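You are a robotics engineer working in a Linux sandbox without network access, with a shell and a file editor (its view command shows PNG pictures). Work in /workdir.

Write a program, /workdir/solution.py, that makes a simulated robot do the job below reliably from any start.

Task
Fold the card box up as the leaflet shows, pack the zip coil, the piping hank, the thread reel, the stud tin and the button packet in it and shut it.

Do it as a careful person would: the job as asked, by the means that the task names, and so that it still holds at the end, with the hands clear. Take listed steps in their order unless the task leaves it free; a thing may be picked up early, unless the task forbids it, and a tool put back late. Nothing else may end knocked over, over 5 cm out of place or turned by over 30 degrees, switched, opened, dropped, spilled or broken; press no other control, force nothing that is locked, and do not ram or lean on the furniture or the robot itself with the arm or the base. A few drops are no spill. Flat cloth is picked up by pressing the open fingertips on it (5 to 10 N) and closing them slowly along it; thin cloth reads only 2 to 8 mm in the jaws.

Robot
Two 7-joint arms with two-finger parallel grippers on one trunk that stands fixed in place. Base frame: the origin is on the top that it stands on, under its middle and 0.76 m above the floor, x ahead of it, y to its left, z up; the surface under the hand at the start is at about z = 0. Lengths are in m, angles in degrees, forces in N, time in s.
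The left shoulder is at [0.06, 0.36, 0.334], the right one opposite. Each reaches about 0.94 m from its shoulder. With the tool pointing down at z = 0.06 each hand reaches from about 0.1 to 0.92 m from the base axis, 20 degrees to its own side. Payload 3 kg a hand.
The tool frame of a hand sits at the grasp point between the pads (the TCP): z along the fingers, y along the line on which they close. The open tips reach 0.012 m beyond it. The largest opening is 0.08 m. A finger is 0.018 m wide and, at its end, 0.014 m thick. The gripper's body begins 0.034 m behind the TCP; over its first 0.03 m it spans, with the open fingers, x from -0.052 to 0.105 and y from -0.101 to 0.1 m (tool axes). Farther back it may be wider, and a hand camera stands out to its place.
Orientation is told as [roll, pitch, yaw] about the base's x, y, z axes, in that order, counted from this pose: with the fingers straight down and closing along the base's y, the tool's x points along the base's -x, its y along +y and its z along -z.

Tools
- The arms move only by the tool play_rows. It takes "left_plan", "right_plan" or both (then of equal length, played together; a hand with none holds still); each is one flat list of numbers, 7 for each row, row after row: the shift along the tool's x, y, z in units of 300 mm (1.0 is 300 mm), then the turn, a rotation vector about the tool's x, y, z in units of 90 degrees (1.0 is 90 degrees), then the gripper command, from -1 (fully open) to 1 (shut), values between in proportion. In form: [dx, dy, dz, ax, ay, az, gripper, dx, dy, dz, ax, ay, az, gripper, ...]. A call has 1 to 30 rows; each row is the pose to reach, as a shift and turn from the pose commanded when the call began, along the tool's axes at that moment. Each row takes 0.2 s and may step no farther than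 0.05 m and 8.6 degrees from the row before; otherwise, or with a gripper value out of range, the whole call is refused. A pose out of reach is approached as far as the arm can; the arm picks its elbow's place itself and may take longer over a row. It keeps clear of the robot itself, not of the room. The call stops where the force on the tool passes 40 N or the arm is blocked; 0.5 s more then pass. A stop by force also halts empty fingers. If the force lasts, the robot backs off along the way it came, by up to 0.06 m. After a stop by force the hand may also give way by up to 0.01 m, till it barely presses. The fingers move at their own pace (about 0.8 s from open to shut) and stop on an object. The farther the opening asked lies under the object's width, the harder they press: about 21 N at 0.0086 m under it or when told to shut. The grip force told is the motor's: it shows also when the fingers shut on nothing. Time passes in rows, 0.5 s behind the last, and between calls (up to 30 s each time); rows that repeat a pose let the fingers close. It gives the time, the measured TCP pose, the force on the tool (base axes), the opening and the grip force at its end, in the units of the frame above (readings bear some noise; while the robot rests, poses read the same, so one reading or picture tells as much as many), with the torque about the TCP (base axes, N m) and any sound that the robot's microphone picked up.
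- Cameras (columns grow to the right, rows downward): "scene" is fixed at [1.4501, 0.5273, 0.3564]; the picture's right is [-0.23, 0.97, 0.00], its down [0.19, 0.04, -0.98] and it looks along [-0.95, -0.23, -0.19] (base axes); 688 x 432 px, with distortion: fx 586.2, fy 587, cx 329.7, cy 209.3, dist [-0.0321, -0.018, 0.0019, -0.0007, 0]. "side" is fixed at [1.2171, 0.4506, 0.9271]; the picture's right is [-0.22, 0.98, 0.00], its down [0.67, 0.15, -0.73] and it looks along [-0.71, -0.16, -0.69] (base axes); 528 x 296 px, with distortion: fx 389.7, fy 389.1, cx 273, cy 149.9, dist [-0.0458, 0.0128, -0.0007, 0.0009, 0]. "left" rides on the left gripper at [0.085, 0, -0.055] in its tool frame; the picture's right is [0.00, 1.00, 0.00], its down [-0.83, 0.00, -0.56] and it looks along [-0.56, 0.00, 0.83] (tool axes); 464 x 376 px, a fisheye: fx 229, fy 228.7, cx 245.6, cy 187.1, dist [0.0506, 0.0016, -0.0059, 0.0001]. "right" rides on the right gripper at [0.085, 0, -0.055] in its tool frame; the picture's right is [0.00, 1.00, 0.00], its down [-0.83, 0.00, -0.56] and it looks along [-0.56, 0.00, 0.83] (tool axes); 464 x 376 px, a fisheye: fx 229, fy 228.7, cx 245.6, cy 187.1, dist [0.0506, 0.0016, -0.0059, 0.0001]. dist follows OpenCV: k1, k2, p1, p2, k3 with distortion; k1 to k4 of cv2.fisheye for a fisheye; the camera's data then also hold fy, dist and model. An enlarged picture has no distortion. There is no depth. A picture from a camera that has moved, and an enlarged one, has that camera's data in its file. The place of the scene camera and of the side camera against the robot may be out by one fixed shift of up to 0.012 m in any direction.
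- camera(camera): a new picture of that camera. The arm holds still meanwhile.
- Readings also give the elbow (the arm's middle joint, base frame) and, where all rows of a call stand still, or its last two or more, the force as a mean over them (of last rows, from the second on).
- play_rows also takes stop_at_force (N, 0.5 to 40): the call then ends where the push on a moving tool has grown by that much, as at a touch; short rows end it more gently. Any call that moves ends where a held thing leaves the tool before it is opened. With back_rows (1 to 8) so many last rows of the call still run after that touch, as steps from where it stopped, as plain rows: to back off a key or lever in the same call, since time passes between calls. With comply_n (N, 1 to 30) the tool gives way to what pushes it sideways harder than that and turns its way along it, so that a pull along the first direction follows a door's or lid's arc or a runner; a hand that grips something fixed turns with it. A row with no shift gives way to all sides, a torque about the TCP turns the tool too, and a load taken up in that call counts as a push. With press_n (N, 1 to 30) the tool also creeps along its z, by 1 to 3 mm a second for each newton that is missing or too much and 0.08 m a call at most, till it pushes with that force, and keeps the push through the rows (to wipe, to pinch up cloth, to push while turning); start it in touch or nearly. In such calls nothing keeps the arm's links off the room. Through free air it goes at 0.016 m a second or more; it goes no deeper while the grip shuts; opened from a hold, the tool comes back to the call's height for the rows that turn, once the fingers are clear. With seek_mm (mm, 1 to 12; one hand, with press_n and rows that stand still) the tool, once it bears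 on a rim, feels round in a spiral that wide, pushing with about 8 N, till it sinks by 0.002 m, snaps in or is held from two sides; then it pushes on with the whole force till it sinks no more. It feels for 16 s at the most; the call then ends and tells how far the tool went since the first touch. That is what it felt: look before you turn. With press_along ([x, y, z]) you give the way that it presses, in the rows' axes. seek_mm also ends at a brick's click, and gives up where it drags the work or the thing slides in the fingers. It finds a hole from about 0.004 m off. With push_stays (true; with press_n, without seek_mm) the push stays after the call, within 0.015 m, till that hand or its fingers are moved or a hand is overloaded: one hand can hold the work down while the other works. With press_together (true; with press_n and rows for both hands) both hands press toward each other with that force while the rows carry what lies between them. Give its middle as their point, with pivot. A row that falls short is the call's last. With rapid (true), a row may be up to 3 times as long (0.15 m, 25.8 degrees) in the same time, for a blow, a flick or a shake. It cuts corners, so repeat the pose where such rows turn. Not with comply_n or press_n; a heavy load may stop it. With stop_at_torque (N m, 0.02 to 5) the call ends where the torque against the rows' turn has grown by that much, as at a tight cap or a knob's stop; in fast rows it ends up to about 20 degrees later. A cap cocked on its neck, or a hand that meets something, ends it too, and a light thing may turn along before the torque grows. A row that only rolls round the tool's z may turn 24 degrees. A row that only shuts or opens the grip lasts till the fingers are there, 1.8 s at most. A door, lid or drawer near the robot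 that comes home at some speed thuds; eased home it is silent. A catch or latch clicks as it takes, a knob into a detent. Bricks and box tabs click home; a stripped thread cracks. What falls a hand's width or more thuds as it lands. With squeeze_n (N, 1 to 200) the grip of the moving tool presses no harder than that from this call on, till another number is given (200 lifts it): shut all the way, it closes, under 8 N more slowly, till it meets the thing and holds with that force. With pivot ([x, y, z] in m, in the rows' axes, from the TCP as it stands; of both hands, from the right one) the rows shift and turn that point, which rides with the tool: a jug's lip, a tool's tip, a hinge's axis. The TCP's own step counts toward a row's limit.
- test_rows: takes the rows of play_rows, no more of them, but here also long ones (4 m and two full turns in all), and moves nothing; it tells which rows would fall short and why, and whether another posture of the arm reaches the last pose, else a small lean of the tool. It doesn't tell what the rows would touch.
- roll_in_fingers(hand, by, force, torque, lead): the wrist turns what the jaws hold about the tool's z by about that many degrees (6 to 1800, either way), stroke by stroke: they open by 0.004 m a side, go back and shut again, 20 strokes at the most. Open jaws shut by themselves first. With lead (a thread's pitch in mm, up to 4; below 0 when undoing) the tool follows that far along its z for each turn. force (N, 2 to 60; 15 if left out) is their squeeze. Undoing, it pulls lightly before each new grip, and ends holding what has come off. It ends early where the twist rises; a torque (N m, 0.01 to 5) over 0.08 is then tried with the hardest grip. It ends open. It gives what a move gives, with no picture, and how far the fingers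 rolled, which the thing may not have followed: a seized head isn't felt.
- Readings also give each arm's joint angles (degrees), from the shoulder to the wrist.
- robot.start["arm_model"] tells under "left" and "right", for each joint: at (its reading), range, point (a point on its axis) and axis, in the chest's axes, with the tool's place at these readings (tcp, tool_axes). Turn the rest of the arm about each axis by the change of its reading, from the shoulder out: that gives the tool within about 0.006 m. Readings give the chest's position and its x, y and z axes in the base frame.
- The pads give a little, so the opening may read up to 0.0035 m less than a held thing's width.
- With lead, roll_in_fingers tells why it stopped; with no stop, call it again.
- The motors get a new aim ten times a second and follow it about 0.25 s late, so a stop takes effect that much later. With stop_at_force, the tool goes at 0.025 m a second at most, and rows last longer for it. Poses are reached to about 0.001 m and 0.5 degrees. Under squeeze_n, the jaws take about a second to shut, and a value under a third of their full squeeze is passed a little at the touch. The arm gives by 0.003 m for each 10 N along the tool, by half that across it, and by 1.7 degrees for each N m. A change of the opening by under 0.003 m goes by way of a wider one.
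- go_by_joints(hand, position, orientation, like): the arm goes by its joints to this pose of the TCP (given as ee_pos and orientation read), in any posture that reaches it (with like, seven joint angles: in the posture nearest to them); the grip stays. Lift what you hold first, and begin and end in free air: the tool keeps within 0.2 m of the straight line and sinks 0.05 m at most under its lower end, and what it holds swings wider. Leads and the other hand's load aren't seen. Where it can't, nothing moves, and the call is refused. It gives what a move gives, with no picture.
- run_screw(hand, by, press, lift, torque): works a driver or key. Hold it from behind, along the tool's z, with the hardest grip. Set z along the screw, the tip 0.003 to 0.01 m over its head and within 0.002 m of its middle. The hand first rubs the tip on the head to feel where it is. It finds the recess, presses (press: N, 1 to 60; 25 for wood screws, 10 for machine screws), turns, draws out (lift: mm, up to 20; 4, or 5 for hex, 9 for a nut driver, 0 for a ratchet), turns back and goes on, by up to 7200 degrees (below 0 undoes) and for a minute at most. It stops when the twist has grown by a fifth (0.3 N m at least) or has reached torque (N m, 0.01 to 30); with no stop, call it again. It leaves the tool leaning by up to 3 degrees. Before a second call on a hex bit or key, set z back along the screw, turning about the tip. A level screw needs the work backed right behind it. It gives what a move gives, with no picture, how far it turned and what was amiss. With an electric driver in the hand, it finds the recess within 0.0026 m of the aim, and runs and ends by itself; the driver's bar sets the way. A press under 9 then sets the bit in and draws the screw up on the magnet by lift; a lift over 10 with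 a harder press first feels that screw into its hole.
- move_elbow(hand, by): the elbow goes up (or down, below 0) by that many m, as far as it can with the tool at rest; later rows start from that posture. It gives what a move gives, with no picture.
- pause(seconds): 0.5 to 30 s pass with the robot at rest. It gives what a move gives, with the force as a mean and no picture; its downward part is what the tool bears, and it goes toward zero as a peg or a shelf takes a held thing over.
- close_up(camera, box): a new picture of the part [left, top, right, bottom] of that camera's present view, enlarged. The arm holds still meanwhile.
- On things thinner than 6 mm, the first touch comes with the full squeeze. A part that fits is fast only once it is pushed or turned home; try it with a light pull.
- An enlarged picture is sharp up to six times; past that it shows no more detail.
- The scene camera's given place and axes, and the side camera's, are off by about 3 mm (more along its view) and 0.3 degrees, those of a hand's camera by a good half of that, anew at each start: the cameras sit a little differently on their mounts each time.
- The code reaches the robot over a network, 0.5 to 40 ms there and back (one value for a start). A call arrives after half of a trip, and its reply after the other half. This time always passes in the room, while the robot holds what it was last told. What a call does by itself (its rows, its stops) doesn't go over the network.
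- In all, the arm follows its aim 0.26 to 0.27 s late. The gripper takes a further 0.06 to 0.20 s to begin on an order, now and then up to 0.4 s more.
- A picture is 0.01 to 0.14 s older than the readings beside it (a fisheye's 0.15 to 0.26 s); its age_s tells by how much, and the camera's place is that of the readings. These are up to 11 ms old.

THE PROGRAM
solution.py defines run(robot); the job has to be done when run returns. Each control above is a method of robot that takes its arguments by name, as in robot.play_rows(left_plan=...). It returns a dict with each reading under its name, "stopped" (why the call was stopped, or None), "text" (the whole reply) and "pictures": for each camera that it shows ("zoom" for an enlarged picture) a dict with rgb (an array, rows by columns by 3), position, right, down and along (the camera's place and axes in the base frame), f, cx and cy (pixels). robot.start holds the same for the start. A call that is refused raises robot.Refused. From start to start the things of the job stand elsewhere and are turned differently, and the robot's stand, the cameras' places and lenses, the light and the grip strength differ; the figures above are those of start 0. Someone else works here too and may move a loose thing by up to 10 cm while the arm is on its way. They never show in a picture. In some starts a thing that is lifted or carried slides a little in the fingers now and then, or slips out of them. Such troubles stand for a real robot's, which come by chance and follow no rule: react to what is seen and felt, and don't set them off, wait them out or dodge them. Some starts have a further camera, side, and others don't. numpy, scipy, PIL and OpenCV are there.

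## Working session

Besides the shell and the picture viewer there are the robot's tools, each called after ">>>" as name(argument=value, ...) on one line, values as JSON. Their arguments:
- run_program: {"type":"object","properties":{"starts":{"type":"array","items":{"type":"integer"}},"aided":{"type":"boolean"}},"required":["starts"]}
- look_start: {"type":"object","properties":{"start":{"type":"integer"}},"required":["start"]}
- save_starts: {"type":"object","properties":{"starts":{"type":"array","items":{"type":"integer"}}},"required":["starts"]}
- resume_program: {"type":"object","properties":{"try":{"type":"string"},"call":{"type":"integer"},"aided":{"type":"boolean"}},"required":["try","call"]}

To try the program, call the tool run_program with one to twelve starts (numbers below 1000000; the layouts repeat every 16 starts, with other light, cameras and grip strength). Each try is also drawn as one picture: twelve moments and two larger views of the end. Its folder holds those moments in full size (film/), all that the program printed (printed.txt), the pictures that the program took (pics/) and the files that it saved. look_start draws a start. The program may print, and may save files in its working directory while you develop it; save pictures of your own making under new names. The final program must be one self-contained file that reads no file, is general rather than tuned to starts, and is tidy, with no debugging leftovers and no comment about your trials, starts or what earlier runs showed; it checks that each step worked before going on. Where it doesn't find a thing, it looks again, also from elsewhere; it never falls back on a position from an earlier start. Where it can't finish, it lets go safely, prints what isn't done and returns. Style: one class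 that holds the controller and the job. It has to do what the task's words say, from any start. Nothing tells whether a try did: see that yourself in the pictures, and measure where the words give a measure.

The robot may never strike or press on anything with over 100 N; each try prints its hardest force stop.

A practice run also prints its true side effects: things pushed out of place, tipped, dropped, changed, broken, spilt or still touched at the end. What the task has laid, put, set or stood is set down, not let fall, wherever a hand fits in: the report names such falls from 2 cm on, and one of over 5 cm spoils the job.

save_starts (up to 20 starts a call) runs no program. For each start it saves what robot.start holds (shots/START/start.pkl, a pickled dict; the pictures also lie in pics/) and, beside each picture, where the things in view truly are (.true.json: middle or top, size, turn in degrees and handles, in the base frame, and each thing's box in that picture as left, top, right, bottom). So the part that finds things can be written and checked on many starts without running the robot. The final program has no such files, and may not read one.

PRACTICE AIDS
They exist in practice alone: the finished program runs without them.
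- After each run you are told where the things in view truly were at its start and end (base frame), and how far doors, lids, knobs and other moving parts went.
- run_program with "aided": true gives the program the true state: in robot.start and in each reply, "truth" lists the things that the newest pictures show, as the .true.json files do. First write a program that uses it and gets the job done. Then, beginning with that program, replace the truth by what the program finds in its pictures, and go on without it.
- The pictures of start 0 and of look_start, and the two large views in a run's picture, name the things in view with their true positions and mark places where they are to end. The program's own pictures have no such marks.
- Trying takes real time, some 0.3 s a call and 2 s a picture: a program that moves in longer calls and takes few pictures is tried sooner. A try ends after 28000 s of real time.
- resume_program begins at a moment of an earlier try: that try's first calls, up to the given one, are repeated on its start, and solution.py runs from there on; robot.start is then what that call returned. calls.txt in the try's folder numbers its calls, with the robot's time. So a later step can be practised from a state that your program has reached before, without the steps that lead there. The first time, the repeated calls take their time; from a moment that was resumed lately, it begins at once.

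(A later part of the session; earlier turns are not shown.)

```bash
cd /workdir; cat src/2_card.py
```

```text
# -------------------------------------------------------------------------------------------------------------- card

def rectangle(x0, x1, y0, y1):
    return [(x0, y0), (x1, y0), (x1, y1), (x0, y1)]


def blank():
    """The panels of the flat blank, in mm: parent, a point of the crease, the way out from it, outline."""
    panels = {"floor": (None, (0, 0), (1, 0), rectangle(-86.5, 86.5, -101.5, 101.5)),
              "front wall": ("floor", (86.5, 0), (1, 0), rectangle(86.5, 139.5, -103, 103)),
              "wall top": ("front wall", (139.5, 0), (1, 0), rectangle(139.5, 146.5, -99, 99)),
              "inner wall": ("wall top", (146.5, 0), (1, 0), rectangle(146.5, 197.5, -98, 98)),
              "back wall": ("floor", (-86.5, 0), (-1, 0), rectangle(-139.5, -86.5, -103, 103)),
              "lid": ("back wall", (-139.5, 0), (-1, 0), rectangle(-304, -139.5, -96, 96)),
              "tuck": ("lid", (-302.5, 0), (-1, 0), [(-302.5, -93), (-302.5, 93), (-353, 82), (-353, -82)])}
    for side, s in (("left", -1), ("right", 1)):
        panels[f"{side} side"] = ("floor", (0, 101.5 * s), (0, s), rectangle(-83.5, 83.5, 101.5 * s, 154.5 * s))
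        panels[f"{side} wing"] = ("lid", (-238, 96 * s), (0, s),
                                  [(-146, 96 * s), (-299, 96 * s), (-281, 143.5 * s), (-195, 143.5 * s)])
        for end, e in (("front", 1), ("back", -1)):
            outline = [(83.5, 104.5), (143, 104.5), (143, 143), (124, 153), (83.5, 153)]
            panels[f"{side} {end} ear"] = (f"{side} side", (83.5 * e, 128.7 * s), (e, 0), [(x * e, y * s) for x, y in outline])
    return {name: (parent, np.r_[point, 1.5] / 1000, np.r_[way, 0.0], np.array(outline) / 1000)
            for name, (parent, point, way, outline) in panels.items()}


PANELS = blank()
SIDES = ("left side", "right side")
CARD = 0.003
WALL = 0.053
BOUNDS = {name: (np.r_[outline.min(0), 0], np.r_[outline.max(0), CARD]) for name, (*_, outline) in PANELS.items()}
# A wall that is raised by the edge of a panel farther out: the second crease and that panel.
CHAINS = {"front wall": ("wall top", "inner wall"), "back wall": ("lid", "lid")}
SLOT_X, SLOT_SPAN = 0.0808, 0.074
LIFT = 52
# The folds in their order: how far the hand takes each, how the card then comes to rest, and the least that will do.
EARS = ("left front ear", "right front ear", "left back ear", "right back ear")
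FOLDS = ([(name, 176, {name: 88}, 72) for name in SIDES] + [(name, 150, {name: 76}, 60) for name in EARS[:2]]
         + [(name, 125, {name: 90}, 83) for name in EARS[2:]]
         + [("front wall", 115, {"front wall": 44, "wall top": 13, "inner wall": 0}, 30),
            ("inner wall", 180, dict.fromkeys(("front wall", "wall top", "inner wall", *SIDES, *EARS[:2]), 90), 80),
            ("tuck", 182, {"tuck": 90}, 70), ("left wing", 182, {"left wing": 90}, 85), ("right wing", 182, {"right wing": 90}, 85),
            ("back wall", 125, {"back wall": 44, "lid": 14}, 30)])
OVERFOLD, SPRUNG, LEAST = ({fold[0]: fold[i] for fold in FOLDS} for i in (1, 2, 3))


def panel_frames(angles):
    """Rotation and shift of every panel in the box's frame."""
    frames = {}
    for name, (parent, point, way, _) in PANELS.items():
        if parent is None:
            frames[name] = np.eye(3), np.zeros(3)
        else:
            fold, (rotation, shift) = turn((way[1], -way[0], 0), angles.get(name, 0)), frames[parent]
            frames[name] = rotation @ fold, shift + rotation @ (point - fold @ point)
    return frames


def raised_blocks(angles):
    return {name: (rotation, shift, *BOUNDS[name]) for name, (rotation, shift) in panel_frames(angles).items()
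            if rotation[2, 2] < 0.995}


def crease(name, angles):
    """A point of a panel's crease, the crease's axis, and the way out and the normal that the panel has unfolded."""
    parent, point, way, _ = PANELS[name]
    rotation, shift = panel_frames(angles)[parent]
    return shift + rotation @ point, rotation @ cross(way, Z), rotation @ way, rotation @ Z


def reach_of(name):
    """How far the edge by which a panel is raised lies from its crease."""
    _, point, way, _ = PANELS[name]
    return ((PANELS[CHAINS.get(name, (name,))[-1]][3] - point[:2]) @ way[:2]).max()


def card_rim(angles):
    """Points along the edges of all panels."""
    points = []
    for name, (rotation, shift) in panel_frames(angles).items():
        outline = np.c_[PANELS[name][3], np.full(len(PANELS[name][3]), CARD / 2)]
        for a, b in zip(outline, np.roll(outline, -1, 0)):
            points.append(shift + np.linspace(a, b, int(norm(b - a) / 0.035) + 1, endpoint=False) @ rotation.T)
    return np.vstack(points)


def hand_room(points, rotation, width, blocks, touched=()):
    """Clearance of the hand from the table and from raised panels; the fingers may meet those in `touched`."""
    cloud = np.vstack([BODY, finger_points(width)]) @ rotation.T
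    body = np.arange(len(cloud)) < len(BODY)
    room = points[..., 2] + cloud[body, 2].min() - 0.004
    for name, (frame, shift, low, high) in blocks.items():
        top = shift[2] + np.maximum(frame[2] * low, frame[2] * high).sum()
        near = (cloud[:, 2] + points[..., 2].min() < top + 0.012) & (body | (name not in touched))
        if near.any():
            room = np.minimum(room, block_distance(points[..., None, :] + cloud[near], (frame, shift, low, high)).min(-1))
    return room


def first_touch(cloud, way, name, angles):
    """How far the points go along a way till they meet a panel (NaN if they pass it)."""
    (rotation, shift), (low, high) = panel_frames(angles)[name], BOUNDS[name]
    local, way = (cloud - shift) @ rotation, way @ rotation
    way = np.where(np.abs(way) < 1e-9, 1e-9, way)
    a, b = (low - local) / way, (high - local) / way
    enter, leave = np.minimum(a, b).max(1), np.maximum(a, b).min(1)
    return enter[enter <= leave].min() if (enter <= leave).any() else np.nan


# ------------------------------------------------------------------------------------------------ how folds are made

def option(poses, merit, **details):
    """One way for a hand to do a step: it comes down on the first of the poses, passes through the others and rises."""
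    first, last = ([(above(point), rotation)] for point, rotation in (poses[0], poses[-1]))
    return dict(poses=first + poses + last * (len(poses) > 1), merit=merit, **details)


def bundle(options, width=0.0):
    return dict(options=options, width=width, merit=np.array([o["merit"] for o in options]),
                points=np.array([[p for p, _ in o["poses"]] for o in options]),
                rotations=np.array([[r for _, r in o["poses"]] for o in options]))


def hold_options(spots, states, yaws=range(0, 360, 45)):
    """Shut fingers pressing the card on the table at one of the spots (x, y, merit), clear of the card in all states.

    A side that stands loose may be leaned outwards a little.
    """
    blocks = [raised_blocks({**state, **{side: 70 for side in SIDES if 70 < state[side] == states[0][side] and states[0]["front wall"] < 80}})
              for state in states]
    options = []
    for rotation, lean in leanings(yaws, (-35, -20, 0, 20, 35), (0, -14, 14) if "tuck" in blocks[0] else (0,)):
        points = np.array([(x, y, CARD) for x, y, _ in spots]) - lowest_point(SHUT_FINGERS @ rotation.T)
        rooms = np.min([hand_room(points, rotation, 0, b) for b in blocks], 0)
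        merits = np.minimum(hand_room(points, rotation, 0, raised_blocks(states[0])) - 0.002, 0) + np.minimum(rooms, 0.01) - 0.0002 * lean
        options += [option([(point, rotation)], spot[2] + merit) for point, room, merit, spot in zip(points, rooms, merits, spots) if room > 0.004]
    return bundle(options)


def clamp_options(states, spots):
    """Jaws that pinch a side wall at one of the spots (x, y, merit) and lean out of the way of the lid."""
    options, blocks = [], [raised_blocks(state) for state in states]
    for (x, y, merit), flip, lean in itertools.product(spots, (1, -1), (0, 15, 30, 42, 54)):
        pose = np.array([x, y, 0.043]), turn(Y, lean) @ pointing_down(flip * Y)
        room = min(hand_room(*pose, 0.01, b, (SIDES[y > 0],)) for b in blocks)
        if room > 0.003:
            options.append(option([pose], merit + min(room, 0.01), pinch=True))
    return bundle(options, 0.03)


def flap_state(angles, name, angle):
    if name in CHAINS:
        return {**angles, CHAINS[name][1]: 0, name: min(angle, 90), CHAINS[name][0]: max(angle - 90, 0)}
    return {**angles, name: angle}


def edge_height(name, angle):
    a = np.radians(angle)
    return CARD / 2 + reach_of(name) * np.sin(a) - CARD / 2 * np.cos(a)


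def flap_pose(angles, name, style, angle):
    """The pose of the shut hand when it has pushed a flap up by its edge, and then over, to that angle."""
    point, axis, out, _ = crease(name, angles)
    lean = style["lean"] * np.interp(angle, [45, 110], [0.5 * (name == "back wall"), 1])
    rotation, along = turn(axis, -lean) @ style["upright"], style["along"]
    cloud = SHUT_FINGERS @ rotation.T
    sole = cloud[SHUT_FINGERS[:, 2] > TIP - 0.0001]
    lead = lowest_point(sole[sole @ out < (sole @ out).min() + 0.001])
    foot, length, a = (point + axis * along) * [1, 1, 0], reach_of(name), np.radians(angle)
    state, panel = flap_state(angles, name, angle), CHAINS.get(name, (name,))[-1]
    if name in CHAINS and angle > 90:
        radial, normal = Z * np.sin(a) + out * np.cos(a), out * np.sin(a) - Z * np.cos(a)
        return foot + Z * (WALL + CARD / 2) + radial * (length - WALL - 0.014) + normal * 0.002 - lead, rotation
    deepest = 0.016 if name in CHAINS else 0.009
    bite = np.interp(angle, [33, 55], [min(edge_height(name, angles[name]) - 0.0005, deepest), deepest])
    height = min(edge_height(name, min(angle, 90)) - bite, length - 0.0125)
    lever = length - np.interp(angle, [135, 165], [0.011, 0.011 if name in SIDES else 0.018])
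    pressed = CARD / 2 + lever * np.sin(a)
    if angle > 90:
        height = min(height, pressed)
    if angle <= 120:
        start = foot + out * (length + 0.05) + Z * height - lead
        return start - out * first_touch(start + cloud - Z * 0.0005, -out, panel, state), rotation
    start = foot + out * lever * np.cos(a) * min(1, height / pressed) + Z * 0.1 - lead
    return start - Z * first_touch(start + cloud, -Z, panel, state), rotation


def flap_job(angles, name):
    """Raising a flat flap: one pair of bundles for each point of its edge, the holder in line with it."""
    (point, axis, out, _), goal = crease(name, angles), OVERFOLD[name]
    alongs, backs, asides = {"side": ((-0.055, 0, 0.055), (0.1, 0.135, 0.168), (0,)),
                             "wall": ((-0.055, 0, 0.055), (0.125, 0.145, 0.16), (-0.02, 0, 0.02)),
                             "tuck": ((-0.05, 0, 0.05), (0.125, 0.145), (-0.035, 0, 0.035)),
                             "wing": ((0,), (0.1, 0.13, 0.16), (-0.015, 0, 0.015))}[name.split()[-1]]
    keys = (20, 40, 57, 74, 90, (90 + goal) / 2) if name == "back wall" else (45, 90, (90 + goal) / 2)[:2 + (name in CHAINS)]
    keys = [angles[name]] + [key for key in keys if key > angles[name] + 5] + [goal]
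    states = [flap_state(angles, name, key) for key in keys]
    blocks = [raised_blocks(state) for state in states]
    touched = [other for other in PANELS if name in (other, PANELS[other][0])] + list(CHAINS.get(name, ())) + ["tuck"]
    rotations = [(turn(out, lean) @ pointing_down(flip * axis), -0.0002 * abs(lean))
                 for flip in (1, -1) for lean in (-15, -8, 0, 8, 15)]
    if name not in CHAINS:
        rotations += [(turn(out, lean) @ pointing_down(flip * out), -0.0002 * abs(lean) - 0.008)
                      for flip in (1, -1) for lean in (-40, -30, -15, 0, 15, 30, 40)]
    pairs = []
    for along in alongs:
        options = []
        for (upright, merit), lean in itertools.product(rotations, (0, 15, 32) if name in CHAINS else (0,) if name in SIDES else (0, 15)):
            style = dict(upright=upright, along=along, lean=lean)
            poses = [flap_pose(angles, name, style, key) for key in keys]
            poses[0] = poses[0][0] + out * 0.006, poses[0][1]
            if np.isfinite([p for p, _ in poses]).all():
                room = min(hand_room(*pose, 0, b, touched) for pose, b in zip(poses, blocks))
                if room > 0.002:
                    options.append(option(poses + poses[-3:-2], merit + min(room, 0.01), style=style))
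        held = [(*(point + axis * (along + aside) - out * back)[:2], -0.2 * abs(aside) - 0.05 * back) for back in backs for aside in asides]
        clamped = [(x, y, -0.05 * abs(axis[1] * along - y)) for x in (0.02, 0.045) for y in (-0.1015, 0.1015)]
        hold = clamp_options(states, clamped) if name == "back wall" else hold_options(held, states)
        pairs.append((bundle(options), hold))
    return dict(pairs=pairs, states=states + [flap_state(angles, name, angle) for angle in (20, 70) if angle > angles[name]],
                yaws=(50, 999) if PANELS[name][0] == "lid" else (-999, 999))


def ear_state(angles, name, angle, side_angle=85):
    return {**angles, name: angle, PANELS[name][0]: side_angle}


def ear_pose(angles, name, style, angle, side_angle=85):
    """The pose of the hand that pinches an ear by its top edge and so also holds its side nearly upright."""
    side, point, way, _ = PANELS[name]
    (rotation, shift), up = panel_frames(ear_state(angles, name, angle, side_angle))[name], PANELS[side][2]
    axes = np.stack([cross(style["flip"] * Z, -up), style["flip"] * Z, -up], 1) @ turn(Y, style["lean"])
    return shift + rotation @ (point + 0.044 * way + 0.017 * up), rotation @ axes


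def crimp_pose(name, style, ahead, inward):
    """The pose of jaws that straddle a side wall, so far ahead of a back ear's crease and so far inside the wall."""
    side, point, *_ = PANELS[name]
    return np.array([point[0] + ahead, 0, 0.042]) + PANELS[side][2] * (0.1015 - inward), ear_pose({}, name, style, 0, 90)[1]


def ear_job(angles, name):
    keys = np.linspace(min(angles[name], 80), OVERFOLD[name], 5)
    states = [ear_state(angles, name, key) for key in keys]
    blocks = [raised_blocks(state) for state in states]
    options = []
    for flip, lean in itertools.product((1, -1), (-14, 0, 14)):
        style = dict(flip=flip, lean=lean)
        poses = [ear_pose(angles, name, style, key) for key in keys]
        if name in EARS[2:]:
            poses += [poses[2], crimp_pose(name, style, -0.04, 0.015), crimp_pose(name, style, 0.033, 0)]
        if min(hand_room(*pose, CARD, b, (name, PANELS[name][0])) for pose, b in zip(poses, blocks + blocks[2:])) > 0.002:
            options.append(option(poses + poses[-2 if name in EARS[2:] else -3:][:1], -0.0005 * abs(lean), style=style))
    hinge = crease(name, angles)[0][:2]
    flat = [x for x, panel in ((-0.22, "lid"), (-0.17, "lid"), (-0.115, "back wall"), (-0.05, "floor"), (0, "floor"), (0.05, "floor"),
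                               (0.115, "front wall"), (0.17, "inner wall")) if panel not in blocks[0]]
    spots = [(x, y, 0) for x in flat for y in (-0.07, 0, 0.07) if 0.16 < norm(hinge - (x, y)) < 0.32]
    return dict(pairs=[(bundle(options, 0.05), hold_options(spots, states[::4], range(0, 360, 60)))], states=states[::2])


def jaw_pose(upright, along, x, z, width, tilt=0):
    """The pose of a hand across the front wall whose pad nearer the lid has its lower edge at (x, z); lengths in mm."""
    lean = turn(Y, -tilt)
    return (np.array([x, along, z]) + lean[:, 0] * width / 2) / 1000 + lean[:, 2] * TIP, lean @ upright


def squeeze_pose(upright, along, width, tilt):
    """The pose of jaws whose outer pad backs the front wall. Tilted, they draw the inner wall upwards as they close."""
    c, s = np.cos(np.radians(tilt)), np.sin(np.radians(tilt))
    return jaw_pose(upright, along, 88 - width * c + 17.5 * s, 42 - width * s - 17.5 * c, width, tilt)


def roll_path(angles):
    """The way (x, z, opening) of the jaw that raises the front wall and takes the inner wall over the ears and down.

    It first presses close to the creases, so that the wall top's gives way before the inner wall's does.
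    """
    over = [(76, 57, 64), (74, 55, 64), (54, 56, 64), (52, 45, 56), (52, 42, 39), (54, 30, 37), (58, 21, 33)]
    wall, top, inner = (angles[name] for name in ("front wall", "wall top", "inner wall"))
    if wall > 80 and top + inner > 135:
        return [(50, 66, 56), (50, 45, 50)] + over[-2:]
    walls, bends = np.radians(np.linspace(wall, 90, 6)), np.radians([0, top, top + inner])
    if top + inner < 35:
        x, z = 86.5 + np.cos(walls[:, None] + bends) @ (53, 7, 51) + 14.5, np.sin(walls[:, None] + bends) @ (53, 7, 51) - 17
        rise = [(x[0] + 12, z[0], 64), *zip(x, z, [64] * 6), (94, 78, 64), (87, 74, 64), (81, 68, 64)]
    else:
        a = np.c_[walls, walls + np.radians(min(top + 0.7 * inner, 95))]
        x, z = 86.5 + np.cos(a) @ (53, 20) + 14.5, 1.5 + np.sin(a) @ (53, 20) + 1.5
        rise = [(x[0] + 12, z[0] + 10, 64), *zip(x, z, [64] * 6)][:-1]
    return rise + over


def roll_job(angles):
    path, options = roll_path(angles), []
    for flip, along in itertools.product((1, -1), (-20, 0, 20)):
        upright = pointing_down(flip * X)
        poses = [jaw_pose(upright, along, *path[i]) for i in (0, len(path) // 3, -4)]
        poses += [squeeze_pose(upright, along, 41, 22), jaw_pose(upright, along, 83.5, 10, 0)]
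        options.append(option(poses, -abs(along) * 0.0001, along=along))
    state = flap_state(angles, "front wall", 180)
    spots = [(x, y, 0.05 * x - 0.1 * abs(y)) for x in (-0.23, -0.17, -0.115) for y in (-0.06, 0, 0.06)]
    return dict(pairs=[(bundle(options, 0.064), hold_options(spots, [state]))], states=[state], pressed=0.09)


def lift_pose(angles, wing, style, angle):
    """The pose of the hand that lifts the lid by a wing, which may turn in its jaws."""
    rotation, shift = panel_frames({**flap_state(angles, "back wall", angle), wing: 90})[wing]
    lean = np.interp(angle, [0, LIFT], style["leans"])
    return shift + rotation @ (PANELS[wing][1] + 0.042 * PANELS[wing][2] + 0.015 * X), turn(Y, lean) @ pointing_down(style["flip"] * Y)


def lift_job(angles):
    """Breaking the back wall's crease; the holder stands on the side of the wing that is lifted."""
    keys = (angles["back wall"], LIFT / 2, LIFT)
    states = [flap_state(angles, "back wall", key) for key in keys]
    pairs = []
    for wing, y in (("left wing", -0.1015), ("right wing", 0.1015)):
        options = []
        for flip, leans in itertools.product((1, -1), itertools.product((-35, -15, 0), (8, 20))):
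            style = dict(flip=flip, leans=leans)
            poses = [lift_pose(angles, wing, style, key) for key in keys]
            if min(hand_room(*pose, CARD, raised_blocks(state), (wing,)) for pose, state in zip(poses, states)) > 0.002:
                options.append(option(poses, 0.0001 * (leans[1] - leans[0]), style=style, wing=wing))
        pairs.append((bundle(options, 0.04), clamp_options(states, [(x, y, -0.1 * x) for x in (-0.04, -0.015, 0.01)])))
    return dict(pairs=pairs, states=states)


def fold_job(angles, name):
    if name == "back wall" and angles[name] < 8:
        return lift_job(angles)
    return roll_job(angles) if name == "inner wall" else (ear_job if name in EARS else flap_job)(angles, name)


def shut_path(angles):
    """The way (x, z, tilt) of the open hand that shuts the lid: the rear finger pushes it, the front one steers the tuck in."""
    wall, lid = angles["back wall"], angles["lid"]
    stages = np.vstack([np.linspace((wall, lid, 152), (90, min(lid, 12) + 8, 150), 6), [(92, 35, 122), (90, 52, 110)]])
    a, b, r = np.radians(stages[:, 0]), np.radians(stages[:, :2].sum(1)), stages[:, 2]
    x, z = -86.5 - WALL * 1000 * np.cos(a) - r * np.cos(b), WALL * 1000 * np.sin(a) + r * np.sin(b) - 16 * (r > 140)
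    rise = [(x[0] - 24, z[0] + 62, 0), (x[0] - 24, z[0], 0), *zip(x, z, [0] * 6 + [-4, -4])]
    steer = [(x, 56.1 + (x + 88) / np.tan(np.radians(lid)), tilt)
             for x, lid, tilt in ((-9.5, 58, -4), (-9.5, 66, -7), (-9.5, 75, -7), (-2, 77, -7), (11, 79, -3), (12, 90, 0))]
    return rise + steer


def shut_pose(style, x, z, tilt):
    point, lean = jaw_pose(np.eye(3), style["along"], x, z, 80, tilt)
    return point - lowest_point(SHUT_FINGERS @ style["upright"].T) - Z * TIP, lean @ style["upright"]


def shut_job(angles):
    path, options = shut_path(angles), []
    for flip, lean, along in itertools.product((1, -1), (-8, 0, 12, 22), (-40, 0, 40)):
        style = dict(upright=turn(X, flip * lean) @ pointing_down(flip * X), along=along)
        options.append(dict(poses=[shut_pose(style, *path[i]) for i in (0, 1, 5, 8, -4, -1)], style=style,
                            merit=-0.0005 * abs(lean) - 0.0001 * abs(along)))
    return dict(pairs=[(bundle(options, 0.08), None)], pressed=0.085,
                states=[angles] + [{**angles, "back wall": 85, "lid": lid} for lid in (15, 50)])


# What is packed, in order: its width between the jaws, its other side (None if it is round), its height, its spot in the box.
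GOODS = {"thread reel": (0.038, None, 0.028, (-0.001, 0.012)),
         "piping hank": (0.052, 0.066, 0.024, (-0.037, -0.043)),
         "button packet": (0.055, 0.040, 0.024, (-0.048, 0.041)),
         "zip coil": (0.050, None, 0.026, (0.041, -0.043)),
         "stud tin": (0.050, None, 0.022, (0.041, 0.043))}
GRIP_HEIGHT = 0.024


def pack_job(angles, name, packed):
    """Setting a thing down in the box. Only the left hand reaches all of the tray; near its own foot it has to lean."""
    width, length, height, spot = GOODS[name]
    options, blocks = [], raised_blocks(angles)
    for other in packed:
        half = np.array([GOODS[other][1] or GOODS[other][0], GOODS[other][0], 0]) / 2
        blocks[other] = np.eye(3), np.r_[GOODS[other][3], CARD], -half, half + Z * GOODS[other][2]
    foot = np.array([(x * (length or 0.8 * width) / 2, y * width / 2, -GRIP_HEIGHT) for x in (1, -1) for y in (1, -1)])
    for flip, pitch, roll in itertools.product((1, -1), (0, -14, 14), (0, -10, 10, -19, 19)):
        tilt = turn(X, roll) @ turn(Y, pitch)
        rotation, point = tilt @ pointing_down(flip * Y), np.r_[spot, CARD] - tilt[2] @ foot[(foot @ tilt[2]).argmin()] * Z
        point[:2] += tilt[:2, 2] * (GRIP_HEIGHT - height / 2)
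        rooms = [hand_room(point + Z * rise, rotation, width + 0.009, blocks, packed) for rise in (0, 0.003, 0.045, 0.09)]
        if min(rooms[1:]) > 0.002:
            options.append(option([(point + Z * 0.003 * (rooms[0] < 0.002), rotation)], -0.0008 * np.hypot(pitch, roll)))
    return dict(pairs=[(bundle(options, 0.06), None)], states=[angles], hands=("left",), yaws=(-115, 115))


def grip_options(angles):
    """Grips by which the box can be slid: across the two slots while it is flat, then on a wall."""
    grips = []
    if max(angles["left side"], angles["right side"]) < 55:
        for rotation, lean in leanings((0, 180), (-42, -33, 33, 42)):
            point = np.array([SLOT_X, 0, CARD]) - lowest_point(finger_points(0.079, 0.003) @ rotation.T)
            grips.append(dict(pose=(point, rotation), merit=0, panel="floor", width=0.079))
    for name in (side for side in SIDES if angles[side] >= 55):
        point, axis, out, _ = crease(name, angles)
        inwards = turn(axis, 0 if angles["inner wall"] > 80 else 2.5)
        for along, flip, lean in itertools.product((-0.04, 0, 0.04), (1, -1), (-30, -15, 0, 15, 30)):
            grips.append(dict(pose=(point + inwards @ Z * 0.042 + axis * along, inwards @ turn(out, lean) @ pointing_down(flip * out)),
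                              merit=-0.0002 * abs(lean), panel=name, width=0.044))
    blocks = raised_blocks(angles)
    return [g for g in grips if hand_room(*g["pose"], g["width"], blocks, (g["panel"],)) > 0.002]
```

```bash
cd /workdir; sed -n 1,260p src/4_motion.py
```

```text
# -------------------------------------------------------------------------------------------------------- controller

LATTICE = np.stack(np.meshgrid(np.arange(0.12, 0.47, 0.015), np.arange(0.07, 0.54, 0.015), np.arange(-186, 181, 6),
                               indexing="ij"), -1)


class BoxPacker:
    """The controller and the job. A stopped move raises InterruptedError, a step that can't be done RuntimeError."""

    def __init__(self, robot):
        self.robot = robot
        self.readings = dict(robot.start)
        self.aim = {hand: self.pose(hand) for hand in HANDS}
        self.opening = {hand: min(self.readings[f"{hand}_grip_width"], 0.08) for hand in HANDS}
        self.random = np.random.default_rng(0)
        self.busy, self.gripping, self.shunned, self.heard = [], {}, [], ""
        self.place, self.locked = None, False
        self.angles = dict.fromkeys(PANELS, 0.0)
        self.leaflet = self.leaflet_foot = self.tray = self.table_edge = None

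    # ------------------------------------------------------------------------------------------ readings and moves

    def call(self, control, **arguments):
        reply = getattr(self.robot, control)(**arguments)
        self.readings.update(reply)
        self.heard += "".join(line for line in reply["text"].splitlines() if line.startswith("heard"))
        return reply

    def pose(self, hand):
        rotation = Rotation.from_euler("xyz", self.readings[f"{hand}_orientation"], degrees=True).as_matrix() @ DOWN
        return np.array(self.readings[f"{hand}_ee_pos"]), rotation

    def joints(self, hand):
        return np.radians(SIGNS[hand] * self.readings[f"{hand}_joint angles"] + OFFSETS)

    def force(self, hand):
        return np.array(self.readings[f"{hand}_force"])

    def on_table(self, point, rotation=np.eye(3)):
        """A pose given in the box's frame, in the base frame."""
        frame, origin = place_frame(self.place)
        return origin + frame @ point, frame @ rotation

    def play(self, hand, rows, **options):
        """Plays rows of (point, rotation, opening). Card may slip from the jaws unheeded unless they have taken it."""
        while rows:
            part, (origin, axes) = rows[:30], self.aim[hand]
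            plan = [np.r_[axes.T @ (p - origin) / 0.3, Rotation.from_matrix(axes.T @ r).as_rotvec() / (np.pi / 2), 1 - w / 0.04]
                    for p, r, w in part]
            reply = self.call("play_rows", **{f"{hand}_plan": np.concatenate(plan).tolist()}, **options)
            stop = reply["stopped"] or ("out of reach" if "out of reach" in reply["text"] else "")
            self.aim[hand], self.opening[hand], rows = part[-1][:2], part[-1][2], rows[30:]
            if stop:
                self.aim.update({h: self.pose(h) for h in HANDS if h == hand or "force" in stop})
                slip = re.search(r"row (\d+).*left the tool", stop)
                if not slip or hand in self.gripping:
                    raise InterruptedError(stop)
                rows = part[max(int(slip[1]) - 2, 0):] + rows

    def move(self, hand, *stops, step=0.04, **options):
        """Goes straight from stop to stop; each is a point or a dict of `point`, `rotation`, `opening`, `step`."""
        (point, rotation), opening, rows = self.aim[hand], self.opening[hand], []
        for stop in stops:
            stop = stop if isinstance(stop, dict) else dict(point=stop)
            goal, facing, opening = stop.get("point", point), stop.get("rotation", rotation), stop.get("opening", opening)
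            spin = Rotation.from_matrix(rotation.T @ facing).as_rotvec()
            count = max(1, int(np.ceil(max(norm(goal - point) / stop.get("step", step), np.degrees(norm(spin)) / 8))))
            rows += [(point + (goal - point) * k, rotation @ Rotation.from_rotvec(spin * k).as_matrix(), opening)
                     for k in np.arange(1, count + 1) / count]
            point, rotation = goal, facing
        self.play(hand, rows, **options)

    def grip(self, hand, opening, rows=4, **options):
        self.play(hand, [(*self.aim[hand], opening)] * rows, **options)

    def push(self, hand, way, newtons, step, ease=False):
        """Creeps along a way until the hand pushes with that force, or back if it may ease; tells whether it does."""
        for _ in range(6):
            missing = newtons + self.force(hand) @ way
            if ease and missing < -3:
                self.move(hand, self.aim[hand][0] + way * missing / 4000, step=step)
                return True
            if missing < 1.5 + 0.04 * newtons:
                return True
            self.move(hand, self.aim[hand][0] + way * np.clip(missing / 3000, 0.001, 0.0035), step=step)
        return False

    def take(self, hand, rows=5, squeeze=200):
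        """Shuts the jaws and gives the width of what they hold."""
        self.gripping[hand] = 0.08
        self.grip(hand, 0, rows, squeeze_n=squeeze)
        self.gripping[hand] = np.clip(self.readings[f"{hand}_grip_width"] + 0.009, 0.03, 0.08)
        return self.readings[f"{hand}_grip_width"]

    def release(self, hand):
        if hand in self.gripping:
            self.grip(hand, self.gripping[hand], 3, squeeze_n=200)
            del self.gripping[hand]

    def let_go(self):
        """Opens what grips and lifts the hands that are at work, the one that came last first."""
        while self.busy:
            hand = self.busy.pop()
            for aside in (0, 0, 0.02, 0.04):
                with contextlib.suppress(InterruptedError):
                    self.release(hand)
                    point = self.pose(hand)[0]
                    point += aside * unit((point - FOOT[OTHER[hand]]) * [1, 1, 0])
                    self.move(hand, dict(point=point + Z * 0.003, step=0.004), above(point))
                    break

    # -------------------------------------------------------------------------------------------------- clearances

    def room_for_spheres(self, centres, radii):
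        """Clearance of spheres on a forearm or hand from the leaflet, the tray, the robot's pole and its feet."""
        x, y, z = np.moveaxis(centres, -1, 0)
        room = np.minimum(block_distance(centres, self.leaflet) - 0.01, block_distance(centres, self.tray))
        room = np.minimum(room, np.hypot(x + 0.11 * z, y) - np.where(z < 0.16, 0.075, 0.04))
        to_foot = np.sqrt((x - FOOT["left"][0]) ** 2 + (np.abs(y) - FOOT["left"][1]) ** 2 + np.maximum(z - 0.12, 0) ** 2)
        walls = np.minimum(np.minimum(x + 0.21, 0.85 - x), np.minimum(y + 0.53, 0.85 - y))
        return (np.minimum(np.minimum(room, to_foot - 0.107), walls) - radii).min(-1)

    def room_for_arm(self, hand, spheres, blocks):
        """Clearance of an arm from the room, both shoulders and the tall parts of the box."""
        links = ARM & ~PALM
        room = np.minimum(self.room_for_spheres(spheres[..., ARM, :], RADII[ARM]), (spheres[..., links, 2] - RADII[links]).min(-1) - 0.07)
        room = np.minimum(room, sphere_gap(spheres[..., WRIST, :], RADII[WRIST], spheres[..., SHOULDER, :], RADII[SHOULDER]) + 0.006)
        shoulder = FOOT[OTHER[hand]] + np.outer((0.17, 0.25, 0.333), Z)
        room = np.minimum(room, sphere_gap(spheres[..., ARM, :], RADII[ARM], shoulder, np.full(3, 0.06)))
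        for block in blocks:
            room = np.minimum(room, (block_distance(spheres[..., links, :], block) - RADII[links]).min(-1))
        return room

    @staticmethod
    def card_blocks(place, states, least_height=0.0):
        frame, origin = place_frame(place)
        return [(frame @ r, origin + frame @ s, low, high) for state in states for r, s, low, high in raised_blocks(state).values()
                if s[2] + np.maximum(r[2] * low, r[2] * high).sum() > least_height]

    def overhang(self, places, rim):
        """How far the box's weight lies beyond a safe line inside the table's left edge."""
        s = np.sin(np.radians(places[..., 2]))
        weight = np.maximum(-0.04 * s, -0.08 * s) if rim[:, 0].min() < -0.25 else np.maximum(0.035, -0.07 * s)
        return places[..., 1] + weight + 0.035 - self.table_edge

    def supported(self, job, places):
        """Whether the spot of the box on which a job presses lies on the table."""
        return "pressed" not in job or places[..., 1] + job["pressed"] * np.sin(np.radians(places[..., 2])) < self.table_edge - 0.003

    def room_for_box(self, places, rim, leeway=0.0):
        """Clearance of the card's rim at the places. What lies flat passes under the robot's foot and pole."""
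        yaw = np.radians(places[..., 2:])
        c, s = np.cos(yaw), np.sin(yaw)
        x, y = places[..., :1] + c * rim[:, 0] - s * rim[:, 1], places[..., 1:2] + s * rim[:, 0] + c * rim[:, 1]
        ground = np.stack([x, y, 0 * x], -1)
        room = np.minimum(block_distance(ground, self.leaflet_foot), block_distance(ground + np.outer(rim[:, 2], Z), self.tray))
        up = rim[:, 2] > 0.008
        behind, aside = FOOT["left"][0] - x[..., up], y[..., up] - FOOT["left"][1]
        to_foot = np.hypot(behind - np.clip(behind, 0, 0.1), aside) - 0.078 - 0.3 * np.clip(behind, 0, 0.06)
        room[..., up] = np.minimum(room[..., up], np.minimum(to_foot, np.hypot(x[..., up], y[..., up]) - 0.055))
        return np.minimum(np.minimum(room, x + 0.22).min(-1), leeway - self.overhang(places, rim))

    # ---------------------------------------------------------------------------------------------------- postures

    def postures(self, hand, options, place, blocks, step=9.0, most=60, avoid=None):
        """Postures that carry a hand through options of a bundle: arrays of clearance, merit, option and joint path."""
        if not options["options"]:
            return None
        frame, origin = place_frame(place)
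        points, rotations = origin + options["points"] @ frame.T, frame @ options["rotations"]
        palm = points[..., None, :] + SPHERES[PALM, 1:4] @ np.swapaxes(rotations, -1, -2)
        room = np.minimum(self.room_for_spheres(palm, RADII[PALM]),
                          self.room_for_spheres(tip_spheres(points, rotations, options["width"]), 0.012)).min(1)
        if avoid is not None:
            pressed = points[:, -1, 1] < self.table_edge - 0.015
            apart = sphere_gap(palm[:, -1, None, None], RADII[PALM], avoid[..., WRIST, :], RADII[WRIST]).min(2).max(1)
            room = np.where(pressed, np.minimum(room, apart), -1)
        wrist = norm(points - 0.207 * rotations[..., 2] - FOOT[hand] - 0.333 * Z).min(1)
        rank = np.minimum(room, 0.018) + options["merit"] + 0.3 * np.minimum(wrist - 0.3, 0)
        chosen = [i for i in np.argsort(-rank) if room[i] > -0.003 and wrist[i] > 0.19][:most]
        if not chosen:
            return None
        joints, index = solve_arm(hand, points[chosen, 0], rotations[chosen, 0], step)
        index, (low, high) = np.array(chosen)[index], LIMITS[hand]
        clear, path = np.minimum(room[index], 0.018), np.zeros((len(index), 0, 7))
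        for k in range(points.shape[1]):
            if not len(index):
                return None
            if k:
                joints, miss = follow(hand, joints, points[index, k], rotations[index, k])
                clear = np.where(miss > 0.003, -1, clear)
            slack = np.minimum(joints - low, high - joints)
            slack[:, 3] = np.minimum(2 * slack[:, 3], -0.6 - joints[:, 3])
            clear = np.minimum(clear, np.minimum(0.15 * (slack.min(1) - 0.06), self.room_for_arm(hand, arm_spheres(hand, joints), blocks)))
            path, good = np.concatenate([path, joints[:, None]], 1), clear > -0.003
            joints, index, clear, path = joints[good], index[good], clear[good], path[good]
        if not len(index):
            return None
        start = path[:, 0]
        merit = (options["merit"][index] - 0.004 * start[:, 2] ** 2 - 0.002 * np.abs(start[:, 4]) - 0.008 * (np.abs(start[:, 1]) < 0.1)
                 - 0.001 * np.abs(start - self.joints(hand)).sum(1) + self.random.normal(0, 0.0005, len(index)))
        for posture in (q for name, q in self.shunned if name == hand):
            merit -= 0.02 * (np.abs(start - posture).max(1) < 0.3)
        return clear, merit, index, path

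    def plan_hand(self, hand, work, hold, place, states):
        """The best postures for `hand` to do the work while the other one holds, or keeps away if `hold` is None."""
        other, blocks = OTHER[hand], self.card_blocks(place, states, 0.075)
        found = self.postures(hand, work, place, blocks)
        if found is None:
            return None
        clear, merit, index, path = found
        best = []
        for i in np.argsort(-clear - merit):
            if len(best) < 10 and all(np.abs(path[i, 0] - path[j, 0]).max() > 0.45 for j in best):
                best.append(i)
        spheres = arm_spheres(hand, path[best])
        if hold is None:
            idle = np.vstack([self.joints(other), PARKED[other]])
            room = np.minimum(self.room_in_passing(other, idle, self.card_blocks(place, states)) + 0.01, 0.018)
            partner = room, np.r_[0.006, 0, 0, 0], None, idle[:, None]
        else:
            partner = self.postures(other, hold, place, blocks, 15.0, 36, spheres)
            if partner is None:
                return None
        partner_spheres, plan = arm_spheres(other, partner[3][:, -1]), None
        for i, poses in zip(best, spheres):
            both, alive = np.minimum(partner[0], clear[i]), np.arange(len(partner[0]))
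            for pose in poses[::-1]:
                alive = alive[both[alive] + merit[i] + partner[1][alive] > (plan["score"] if plan else -0.1)]
                if len(alive):
                    both[alive] = np.minimum(both[alive], sphere_gap(partner_spheres[alive], RADII, pose, RADII))
            score = both[alive] + merit[i] + partner[1][alive] + 5 * np.minimum(both[alive], 0)
            if len(alive) and (plan is None or score.max() > plan["score"]):
                j = alive[score.argmax()]
                plan = dict(score=score.max(), clear=both[j], hand=hand, work=work["options"][index[i]],
                            hold=hold and hold["options"][partner[2][j]], postures={hand: path[i, 0], other: partner[3][j, 0]})
        return plan

    def plan_job(self, job, place):
        if not self.supported(job, place):
            return None
        plans = [self.plan_hand(hand, work, hold, place, job["states"])
                 for work, hold in job["pairs"] for hand in job.get("hands", HANDS)]
        plan = max((p for p in plans if p and p["clear"] > 0), key=lambda p: p["score"], default=None)
        return plan if plan and ("needs" not in job or job["needs"](place)) else None

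    def plan_alone(self, options, width=0.0, hands=HANDS, place=None):
        """The best way for one hand to follow one of the options, which are given in the base frame."""
        place = self.place if place is None else place
        frame, origin = place_frame(place)
        local = [dict(o, poses=[(frame.T @ (p - origin), frame.T @ r) for p, r in o["poses"]]) for o in options]
        return self.plan_job(dict(pairs=[(bundle(local, width), None)], states=[self.angles], hands=hands), place)

    # ------------------------------------------------------------------------------------------------------ travel

    def room_in_passing(self, hand, joints, blocks, other=None):
        spheres, tool = arm_spheres(hand, joints), joint_frames(hand, joints)[:, 7]
        room = self.room_for_arm(hand, spheres, ())
        if other is not None:
```

```bash
cd /workdir; sed -n 260,500p src/4_motion.py
```

```text
        if other is not None:
            room = np.minimum(room, sphere_gap(spheres, RADII, arm_spheres(OTHER[hand], other), RADII))
        tips = tip_spheres(tool[:, :3, 3], tool[:, :3, :3], self.opening[hand])
        centres, radii = np.concatenate([spheres[:, WRIST], tips], 1), np.r_[RADII[WRIST], np.full(4, 0.016)]
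        room = np.minimum(room, np.minimum(self.room_for_spheres(tips, 0.016), (centres[..., 2] - radii).min(-1) - 0.045))
        for block in blocks:
            room = np.minimum(room, (block_distance(centres, block) - radii).min(-1) - 0.01)
        return room

    def wish(self, hand, joints, target):
        """A posture worth trying next: the hand shifted, the arm parked, or something on the way to the target."""
        kind, noise = self.random.integers(6), self.random.normal(0, 1, 7)
        if kind < 2:
            tool = joint_frames(hand, joints[None])[:, 7]
            joints = follow(hand, joints[None], tool[:, :3, 3] + 0.08 * noise[:3] + 0.1 * kind * Z, tool[:, :3, :3])[0][0]
        elif kind == 2:
            joints = np.r_[PARKED[hand][self.random.integers(len(PARKED[hand]))][:6], (joints[6] + target[6]) / 2]
        else:
            joints = joints + (target - joints) * self.random.uniform(0, 1.2) + 0.2 * (kind - 3) * noise
        return np.clip(joints, LIMITS[hand][0] + 0.1, LIMITS[hand][1] - 0.1)

    def route(self, goal, direct):
        """Pairs of postures that lead to a goal with one arm moving at a time, found by growing a tree from either end."""
        ends, blocks = np.array([[self.joints(hand) for hand in HANDS], goal]), self.card_blocks(self.place, [self.angles])
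        rooms = np.array([[self.room_in_passing(HANDS[i], end[i:i + 1], blocks, end[1 - i])[0] for i in (0, 1)] for end in ends])

        def advance(pair, i, posture):
            line = np.linspace(pair[i], posture, int(np.abs(posture - pair[i]).max() / 0.06) + 2)
            need = (rooms[:, i] + 0.03 * np.abs(line[:, None] - ends[:, i]).max(2)).min(1) - 0.003
            free = self.room_in_passing(HANDS[i], line, blocks, pair[1 - i]) > np.minimum(need, 0.012)
            moved = pair.copy()
            moved[i] = line[-1 if free.all() else max(free.argmin() - 2, 0)]
            return moved

        def join(a, b):
            for i in (0, 1):
                middle = advance(a, i, b[i])
                if (middle[i] == b[i]).all() and (advance(middle, 1 - i, b[1 - i]) == b).all():
                    return [middle, b]
            return None

        trees, path = [[[end]] for end in ends], [*ends] if direct and join(*ends) else None
        for attempt in range(1200 * (rooms[1].min() > -0.01)):
            if path:
                break
            grown, met, i = trees[attempt % 2], trees[1 - attempt % 2], self.random.integers(2)
            branch = grown[int(len(grown) * self.random.uniform() ** 0.6)] if attempt % 10 > 1 else grown[0]
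            node = advance(branch[-1], i, self.wish(HANDS[i], branch[-1][i], met[0][0][i]))
            if np.abs(node - branch[-1]).max() > 0.15 and abs(node[i, 1]) > 0.1:
                grown.append(branch + [node])
                for nearest in [min(met, key=lambda b: np.abs(b[-1] - node).sum()), met[self.random.integers(len(met))]]:
                    if not path and join(*(node, nearest[-1])[::-1 if attempt % 2 else 1]):
                        path = (grown[-1] + nearest[::-1])[::-1 if attempt % 2 else 1]
        route, at = path and [path[0]], 0
        while path and at < len(path) - 1:
            for k in range(len(path) - 1 if direct or at else 1, at, -1):
                steps = join(path[at], path[k])
                if steps:
                    break
            route, at = route + (steps or [path[k]]), k
        return route

    @staticmethod
    def legs(hand, start, goal):
        """Splits a move by joints so that the tool keeps near a straight line in each leg."""
        for count in itertools.count(1):
            track = joint_frames(hand, np.linspace(start, goal, 8 * count + 1))[:, 7, :3, 3]
            parts = [track[8 * i:8 * i + 9] for i in range(count)]
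            if all(norm(p - np.linspace(p[0], p[-1], 9)).max() < 0.12 and p[:, 2].min() > p[[0, -1], 2].min() - 0.03 for p in parts):
                break
        choices = [[start + (goal - start) * (i + d) / count for d in (0, -0.15, 0.15, -0.3, 0.3)] for i in range(1, count)]
        return [next((q for q in c if abs(q[1]) > 0.1), c[0]) for c in choices] + [goal]

    def travel(self, hand, start, goal):
        """Moves one arm by its joints and tells whether it kept to the way."""
        for posture in self.legs(hand, start, goal):
            tool = joint_frames(hand, posture)[7]
            try:
                reply = self.call("go_by_joints", hand=hand, position=tool[:3, 3].tolist(),
                                  orientation=Rotation.from_matrix(tool[:3, :3] @ DOWN).as_euler("xyz", degrees=True).tolist(),
                                  like=(SIGNS[hand] * (np.degrees(posture) - OFFSETS)).tolist())
            except self.robot.Refused:
                return False
            self.aim[hand] = self.pose(hand) if reply["stopped"] else (tool[:3, 3], tool[:3, :3])
            if reply["stopped"] or np.abs(self.joints(hand) - posture).max() > 0.25:
                return False
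        return True

    def take_postures(self, goals):
        """Brings both arms to their postures; where one refuses or strays, a new route is found from there."""
        for attempt in range(4):
            route = self.route([goals[hand] for hand in HANDS], attempt == 0)
            if route is None:
                break
            if all(self.travel(hand, a[i], b[i]) for a, b in zip(route, route[1:]) for i, hand in enumerate(HANDS)
                   if np.abs(b[i] - a[i]).max() > 0.01):
                return True
        self.shunned += list(goals.items())
        return False

    # --------------------------------------------------------------------------------------------- placing the box

    def box_ways(self):
        """The cost of sliding the box to each place of the lattice, and a function that gives the way there."""
        rim, nodes = card_rim(self.angles), LATTICE.reshape(-1, 3)
        leeway = max(self.overhang(self.place, rim) + 0.006, 0)
        room = np.concatenate([self.room_for_box(part, rim, leeway) for part in np.array_split(nodes, 20)])
        least = min(self.room_for_box(self.place, rim, leeway) - 0.004, 0.002)
        toll = np.where(room > least, 1 + 300 * np.maximum(0.012 - room, 0), np.inf)
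        grid, links = np.arange(len(nodes)).reshape(LATTICE.shape[:3]), []
        for step in [s for s in itertools.product((-1, 0, 1), repeat=3) if s > (0, 0, 0)]:
            a, b = (grid[tuple(slice(max(k * d, 0), n + min(k * d, 0)) for d, n in zip(step, grid.shape))].ravel() for k in (1, -1))
            cost = place_span(nodes[a], nodes[b]) * (toll[a] + toll[b]) / 2
            links.append(np.c_[a, b, cost][np.isfinite(cost)])
        near = np.flatnonzero((place_span(nodes, self.place) < 0.03) & np.isfinite(toll))
        links.append(np.c_[np.full(len(near), len(nodes)), near, (place_span(nodes[near], self.place) + 1e-6) * toll[near]])
        a, b, cost = np.vstack(links).T
        graph = sparse.csr_matrix((cost, (a.astype(int), b.astype(int))), shape=(len(nodes) + 1,) * 2)
        costs, previous = dijkstra(graph, directed=False, indices=len(nodes), return_predecessors=True)

        def way_to(node):
            way = []
            while node != len(nodes):
                way, node = [nodes[node]] + way, previous[node]
            way, kept = np.array([self.place] + way), [0]
            rooms = np.minimum(self.room_for_box(way, rim, leeway), 0.011) - 0.001
            while kept[-1] < len(way) - 1:
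                at = kept[-1]
                kept.append(next(k for k in range(len(way) - 1, at, -1) if k == at + 1 or (
                    self.room_for_box(place_line(way[at], way[k], 0.012), rim, leeway) > np.interp(
                        np.linspace(at, k, len(place_line(way[at], way[k], 0.012))), np.arange(len(way)), rooms)).all()))
            return np.vstack([way[:1]] + [place_line(way[a], way[b], 0.03)[1:] for a, b in zip(kept, kept[1:])])

        return costs[:-1], way_to

    def ease(self, job, places):
        """A quick guess at how well the arms can do a job at the places."""
        pairs = [(work, hold) for work, hold in job["pairs"] if work["options"] and (hold is None or hold["options"])]
        if not pairs:
            return np.zeros(len(places))
        work, hold = pairs[len(pairs) // 2]
        spots = [b["points"][:, 1:, :2].mean(0) for b in (work, hold or work)]
        yaw = np.radians(places[:, 2:])
        spots = [np.stack([places[:, :1] + np.cos(yaw) * s[:, 0] - np.sin(yaw) * s[:, 1],
                           places[:, 1:2] + np.sin(yaw) * s[:, 0] + np.cos(yaw) * s[:, 1], 0 * yaw * s[:, 0]], -1) for s in spots]
        to_foot = [norm(s - FOOT["left"]).min(1) for s in spots]
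        free = sum(np.minimum(block_distance(s, self.leaflet_foot).min(1), 0.1) for s in spots)
        leftwards = (spots[0].mean(1) - spots[1].mean(1)) @ (0.5, 0.85, 0)
        return 0.5 * free + np.max([np.minimum(to_foot[a], 0.32) + np.minimum(to_foot[1 - a], 0.22) + 0.25 * s * leftwards
                                    for a, s in ((0, 1), (1, -1))], 0)

    def find_place(self, job, rim, ahead):
        """The way to a place where the job, and if possible the jobs ahead, can be done with room to spare."""
        costs, way_to = self.box_ways()
        low, high = job.get("yaws", (-999, 999))
        places = LATTICE.reshape(-1, 3)
        nodes = np.flatnonzero(np.isfinite(costs) & (places[:, 2] > low) & (places[:, 2] < high) & self.supported(job, places + 0.004 * Y))
        room = np.concatenate([self.room_for_box(part, rim) for part in np.array_split(places[nodes], 20)])
        nodes, room = nodes[room > 0.007], room[room > 0.007]
        places = places[nodes]
        promise = self.ease(job, places) + sum(0.5 * self.ease(j, places) for j in ahead) + np.minimum(room, 0.025) - 0.12 * costs[nodes]
        best, best_worth = None, 0.0
        for attempt in range(min(90, len(places))):
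            i = promise.argmax()
            span = place_span(places, places[i])
            promise -= np.where(span < 0.03, 1, 0.02 * np.exp(-span / 0.08))
            plan = self.plan_job(job, places[i])
            worth = plan and min(plan["clear"], room[i], 0.012) * (1 + sum(
                j.get("yaws", (-999,))[0] < places[i, 2] and self.plan_job(j, places[i]) is not None for j in ahead))
            if plan and worth > best_worth:
                best, best_worth = nodes[i], worth
            if best_worth >= np.interp(attempt, [0, 12, 30, 60], [0.011 * (1 + len(ahead)), 0.011, 0.008, 0.004]):
                break
        return None if best is None else way_to(best)

    def slide_box(self, way):
        """Slides the box along a way, in as many grips as that takes."""
        for _ in range(4):
            grips = grip_options(self.angles)
            for count in sorted({len(way), 2 * len(way) // 3 + 1, len(way) // 3 + 1, 3, 2} & set(range(2, len(way) + 1)))[::-1]:
                frames = [place_frame(place) for place in way[:count]]
                plan = self.plan_alone([option([(o + f @ g["pose"][0], f @ g["pose"][1]) for f, o in frames], g["merit"], grip=g)
                                        for g in grips], 0.04)
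                if plan:
                    break
            else:
                return
            if not self.take_postures(plan["postures"]):
                continue
            if not self.confirm_place():
                return
            with contextlib.suppress(InterruptedError):
                self.drag(plan["hand"], plan["work"]["grip"], way[1:count])
            self.let_go()
            self.locate_box()
            if count == len(way) or place_span(self.place, way[count - 1]) > 0.03:
                return
            way = np.vstack([self.place, way[count:]])

    def drag(self, hand, grip, places):
        point, rotation = self.on_table(*grip["pose"])
        self.busy.append(hand)
        self.move(hand, dict(point=above(point), rotation=rotation, opening=grip["width"]), squeeze_n=200)
        if grip["panel"] == "floor":
            self.move(hand, point + Z * 0.012, dict(point=point + Z * 0.001, step=0.004), dict(point=point - Z * 0.002, step=0.001))
            self.push(hand, -Z, 6, 0.001)
            self.gripping[hand] = 0.08
            self.grip(hand, SLOT_SPAN - 0.008, 6, squeeze_n=12)
            held = abs(self.readings[f"{hand}_grip_width"] - SLOT_SPAN) < 0.003
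        else:
            self.move(hand, point, step=0.02)
            held = self.take(hand, squeeze=15) > 0.001
        if held and len(places):
            sunk = self.aim[hand][0] - point
            try:
                self.move(hand, *[dict(point=o + f @ grip["pose"][0] + sunk, rotation=f @ grip["pose"][1])
                                  for f, o in map(place_frame, places)], step=0.014)
            finally:
                point, rotation = self.pose(hand)
                frame = rotation @ grip["pose"][1].T
                yaw = np.degrees(np.arctan2(frame[1, 0], frame[0, 0]))
                self.place = np.r_[(point - frame @ grip["pose"][0])[:2], (yaw - places[-1, 2] + 180) % 360 - 180 + places[-1, 2]]

    def stage(self, make_job, ahead=(), arms=True):
        """Brings the box and both arms to where a job can be done, and gives the plan for it."""
        for attempt in range(8):
            job = make_job()
            rim = np.unique(np.vstack([card_rim(state) for state in job["states"] + [self.angles]]).round(4), axis=0)
            low, high = job.get("yaws", (-999, 999))
            fits = self.room_for_box(self.place, rim) > 0.001 and low - 10 < self.place[2] < high + 10
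            plan = self.plan_job(job, self.place) if fits else None
            if plan is None or plan["clear"] < (0.005 if attempt == 0 else 0.001):
                way = self.find_place(job, rim, [make() for make in ahead] if attempt == 0 else [])
                if way is not None:
                    self.slide_box(way)
                    continue
                if plan is None:
                    break
            if plan and (not arms or self.take_postures(plan["postures"]) and self.confirm_place()):
                return plan
        raise RuntimeError("no place was found at which both hands reach the box")
```

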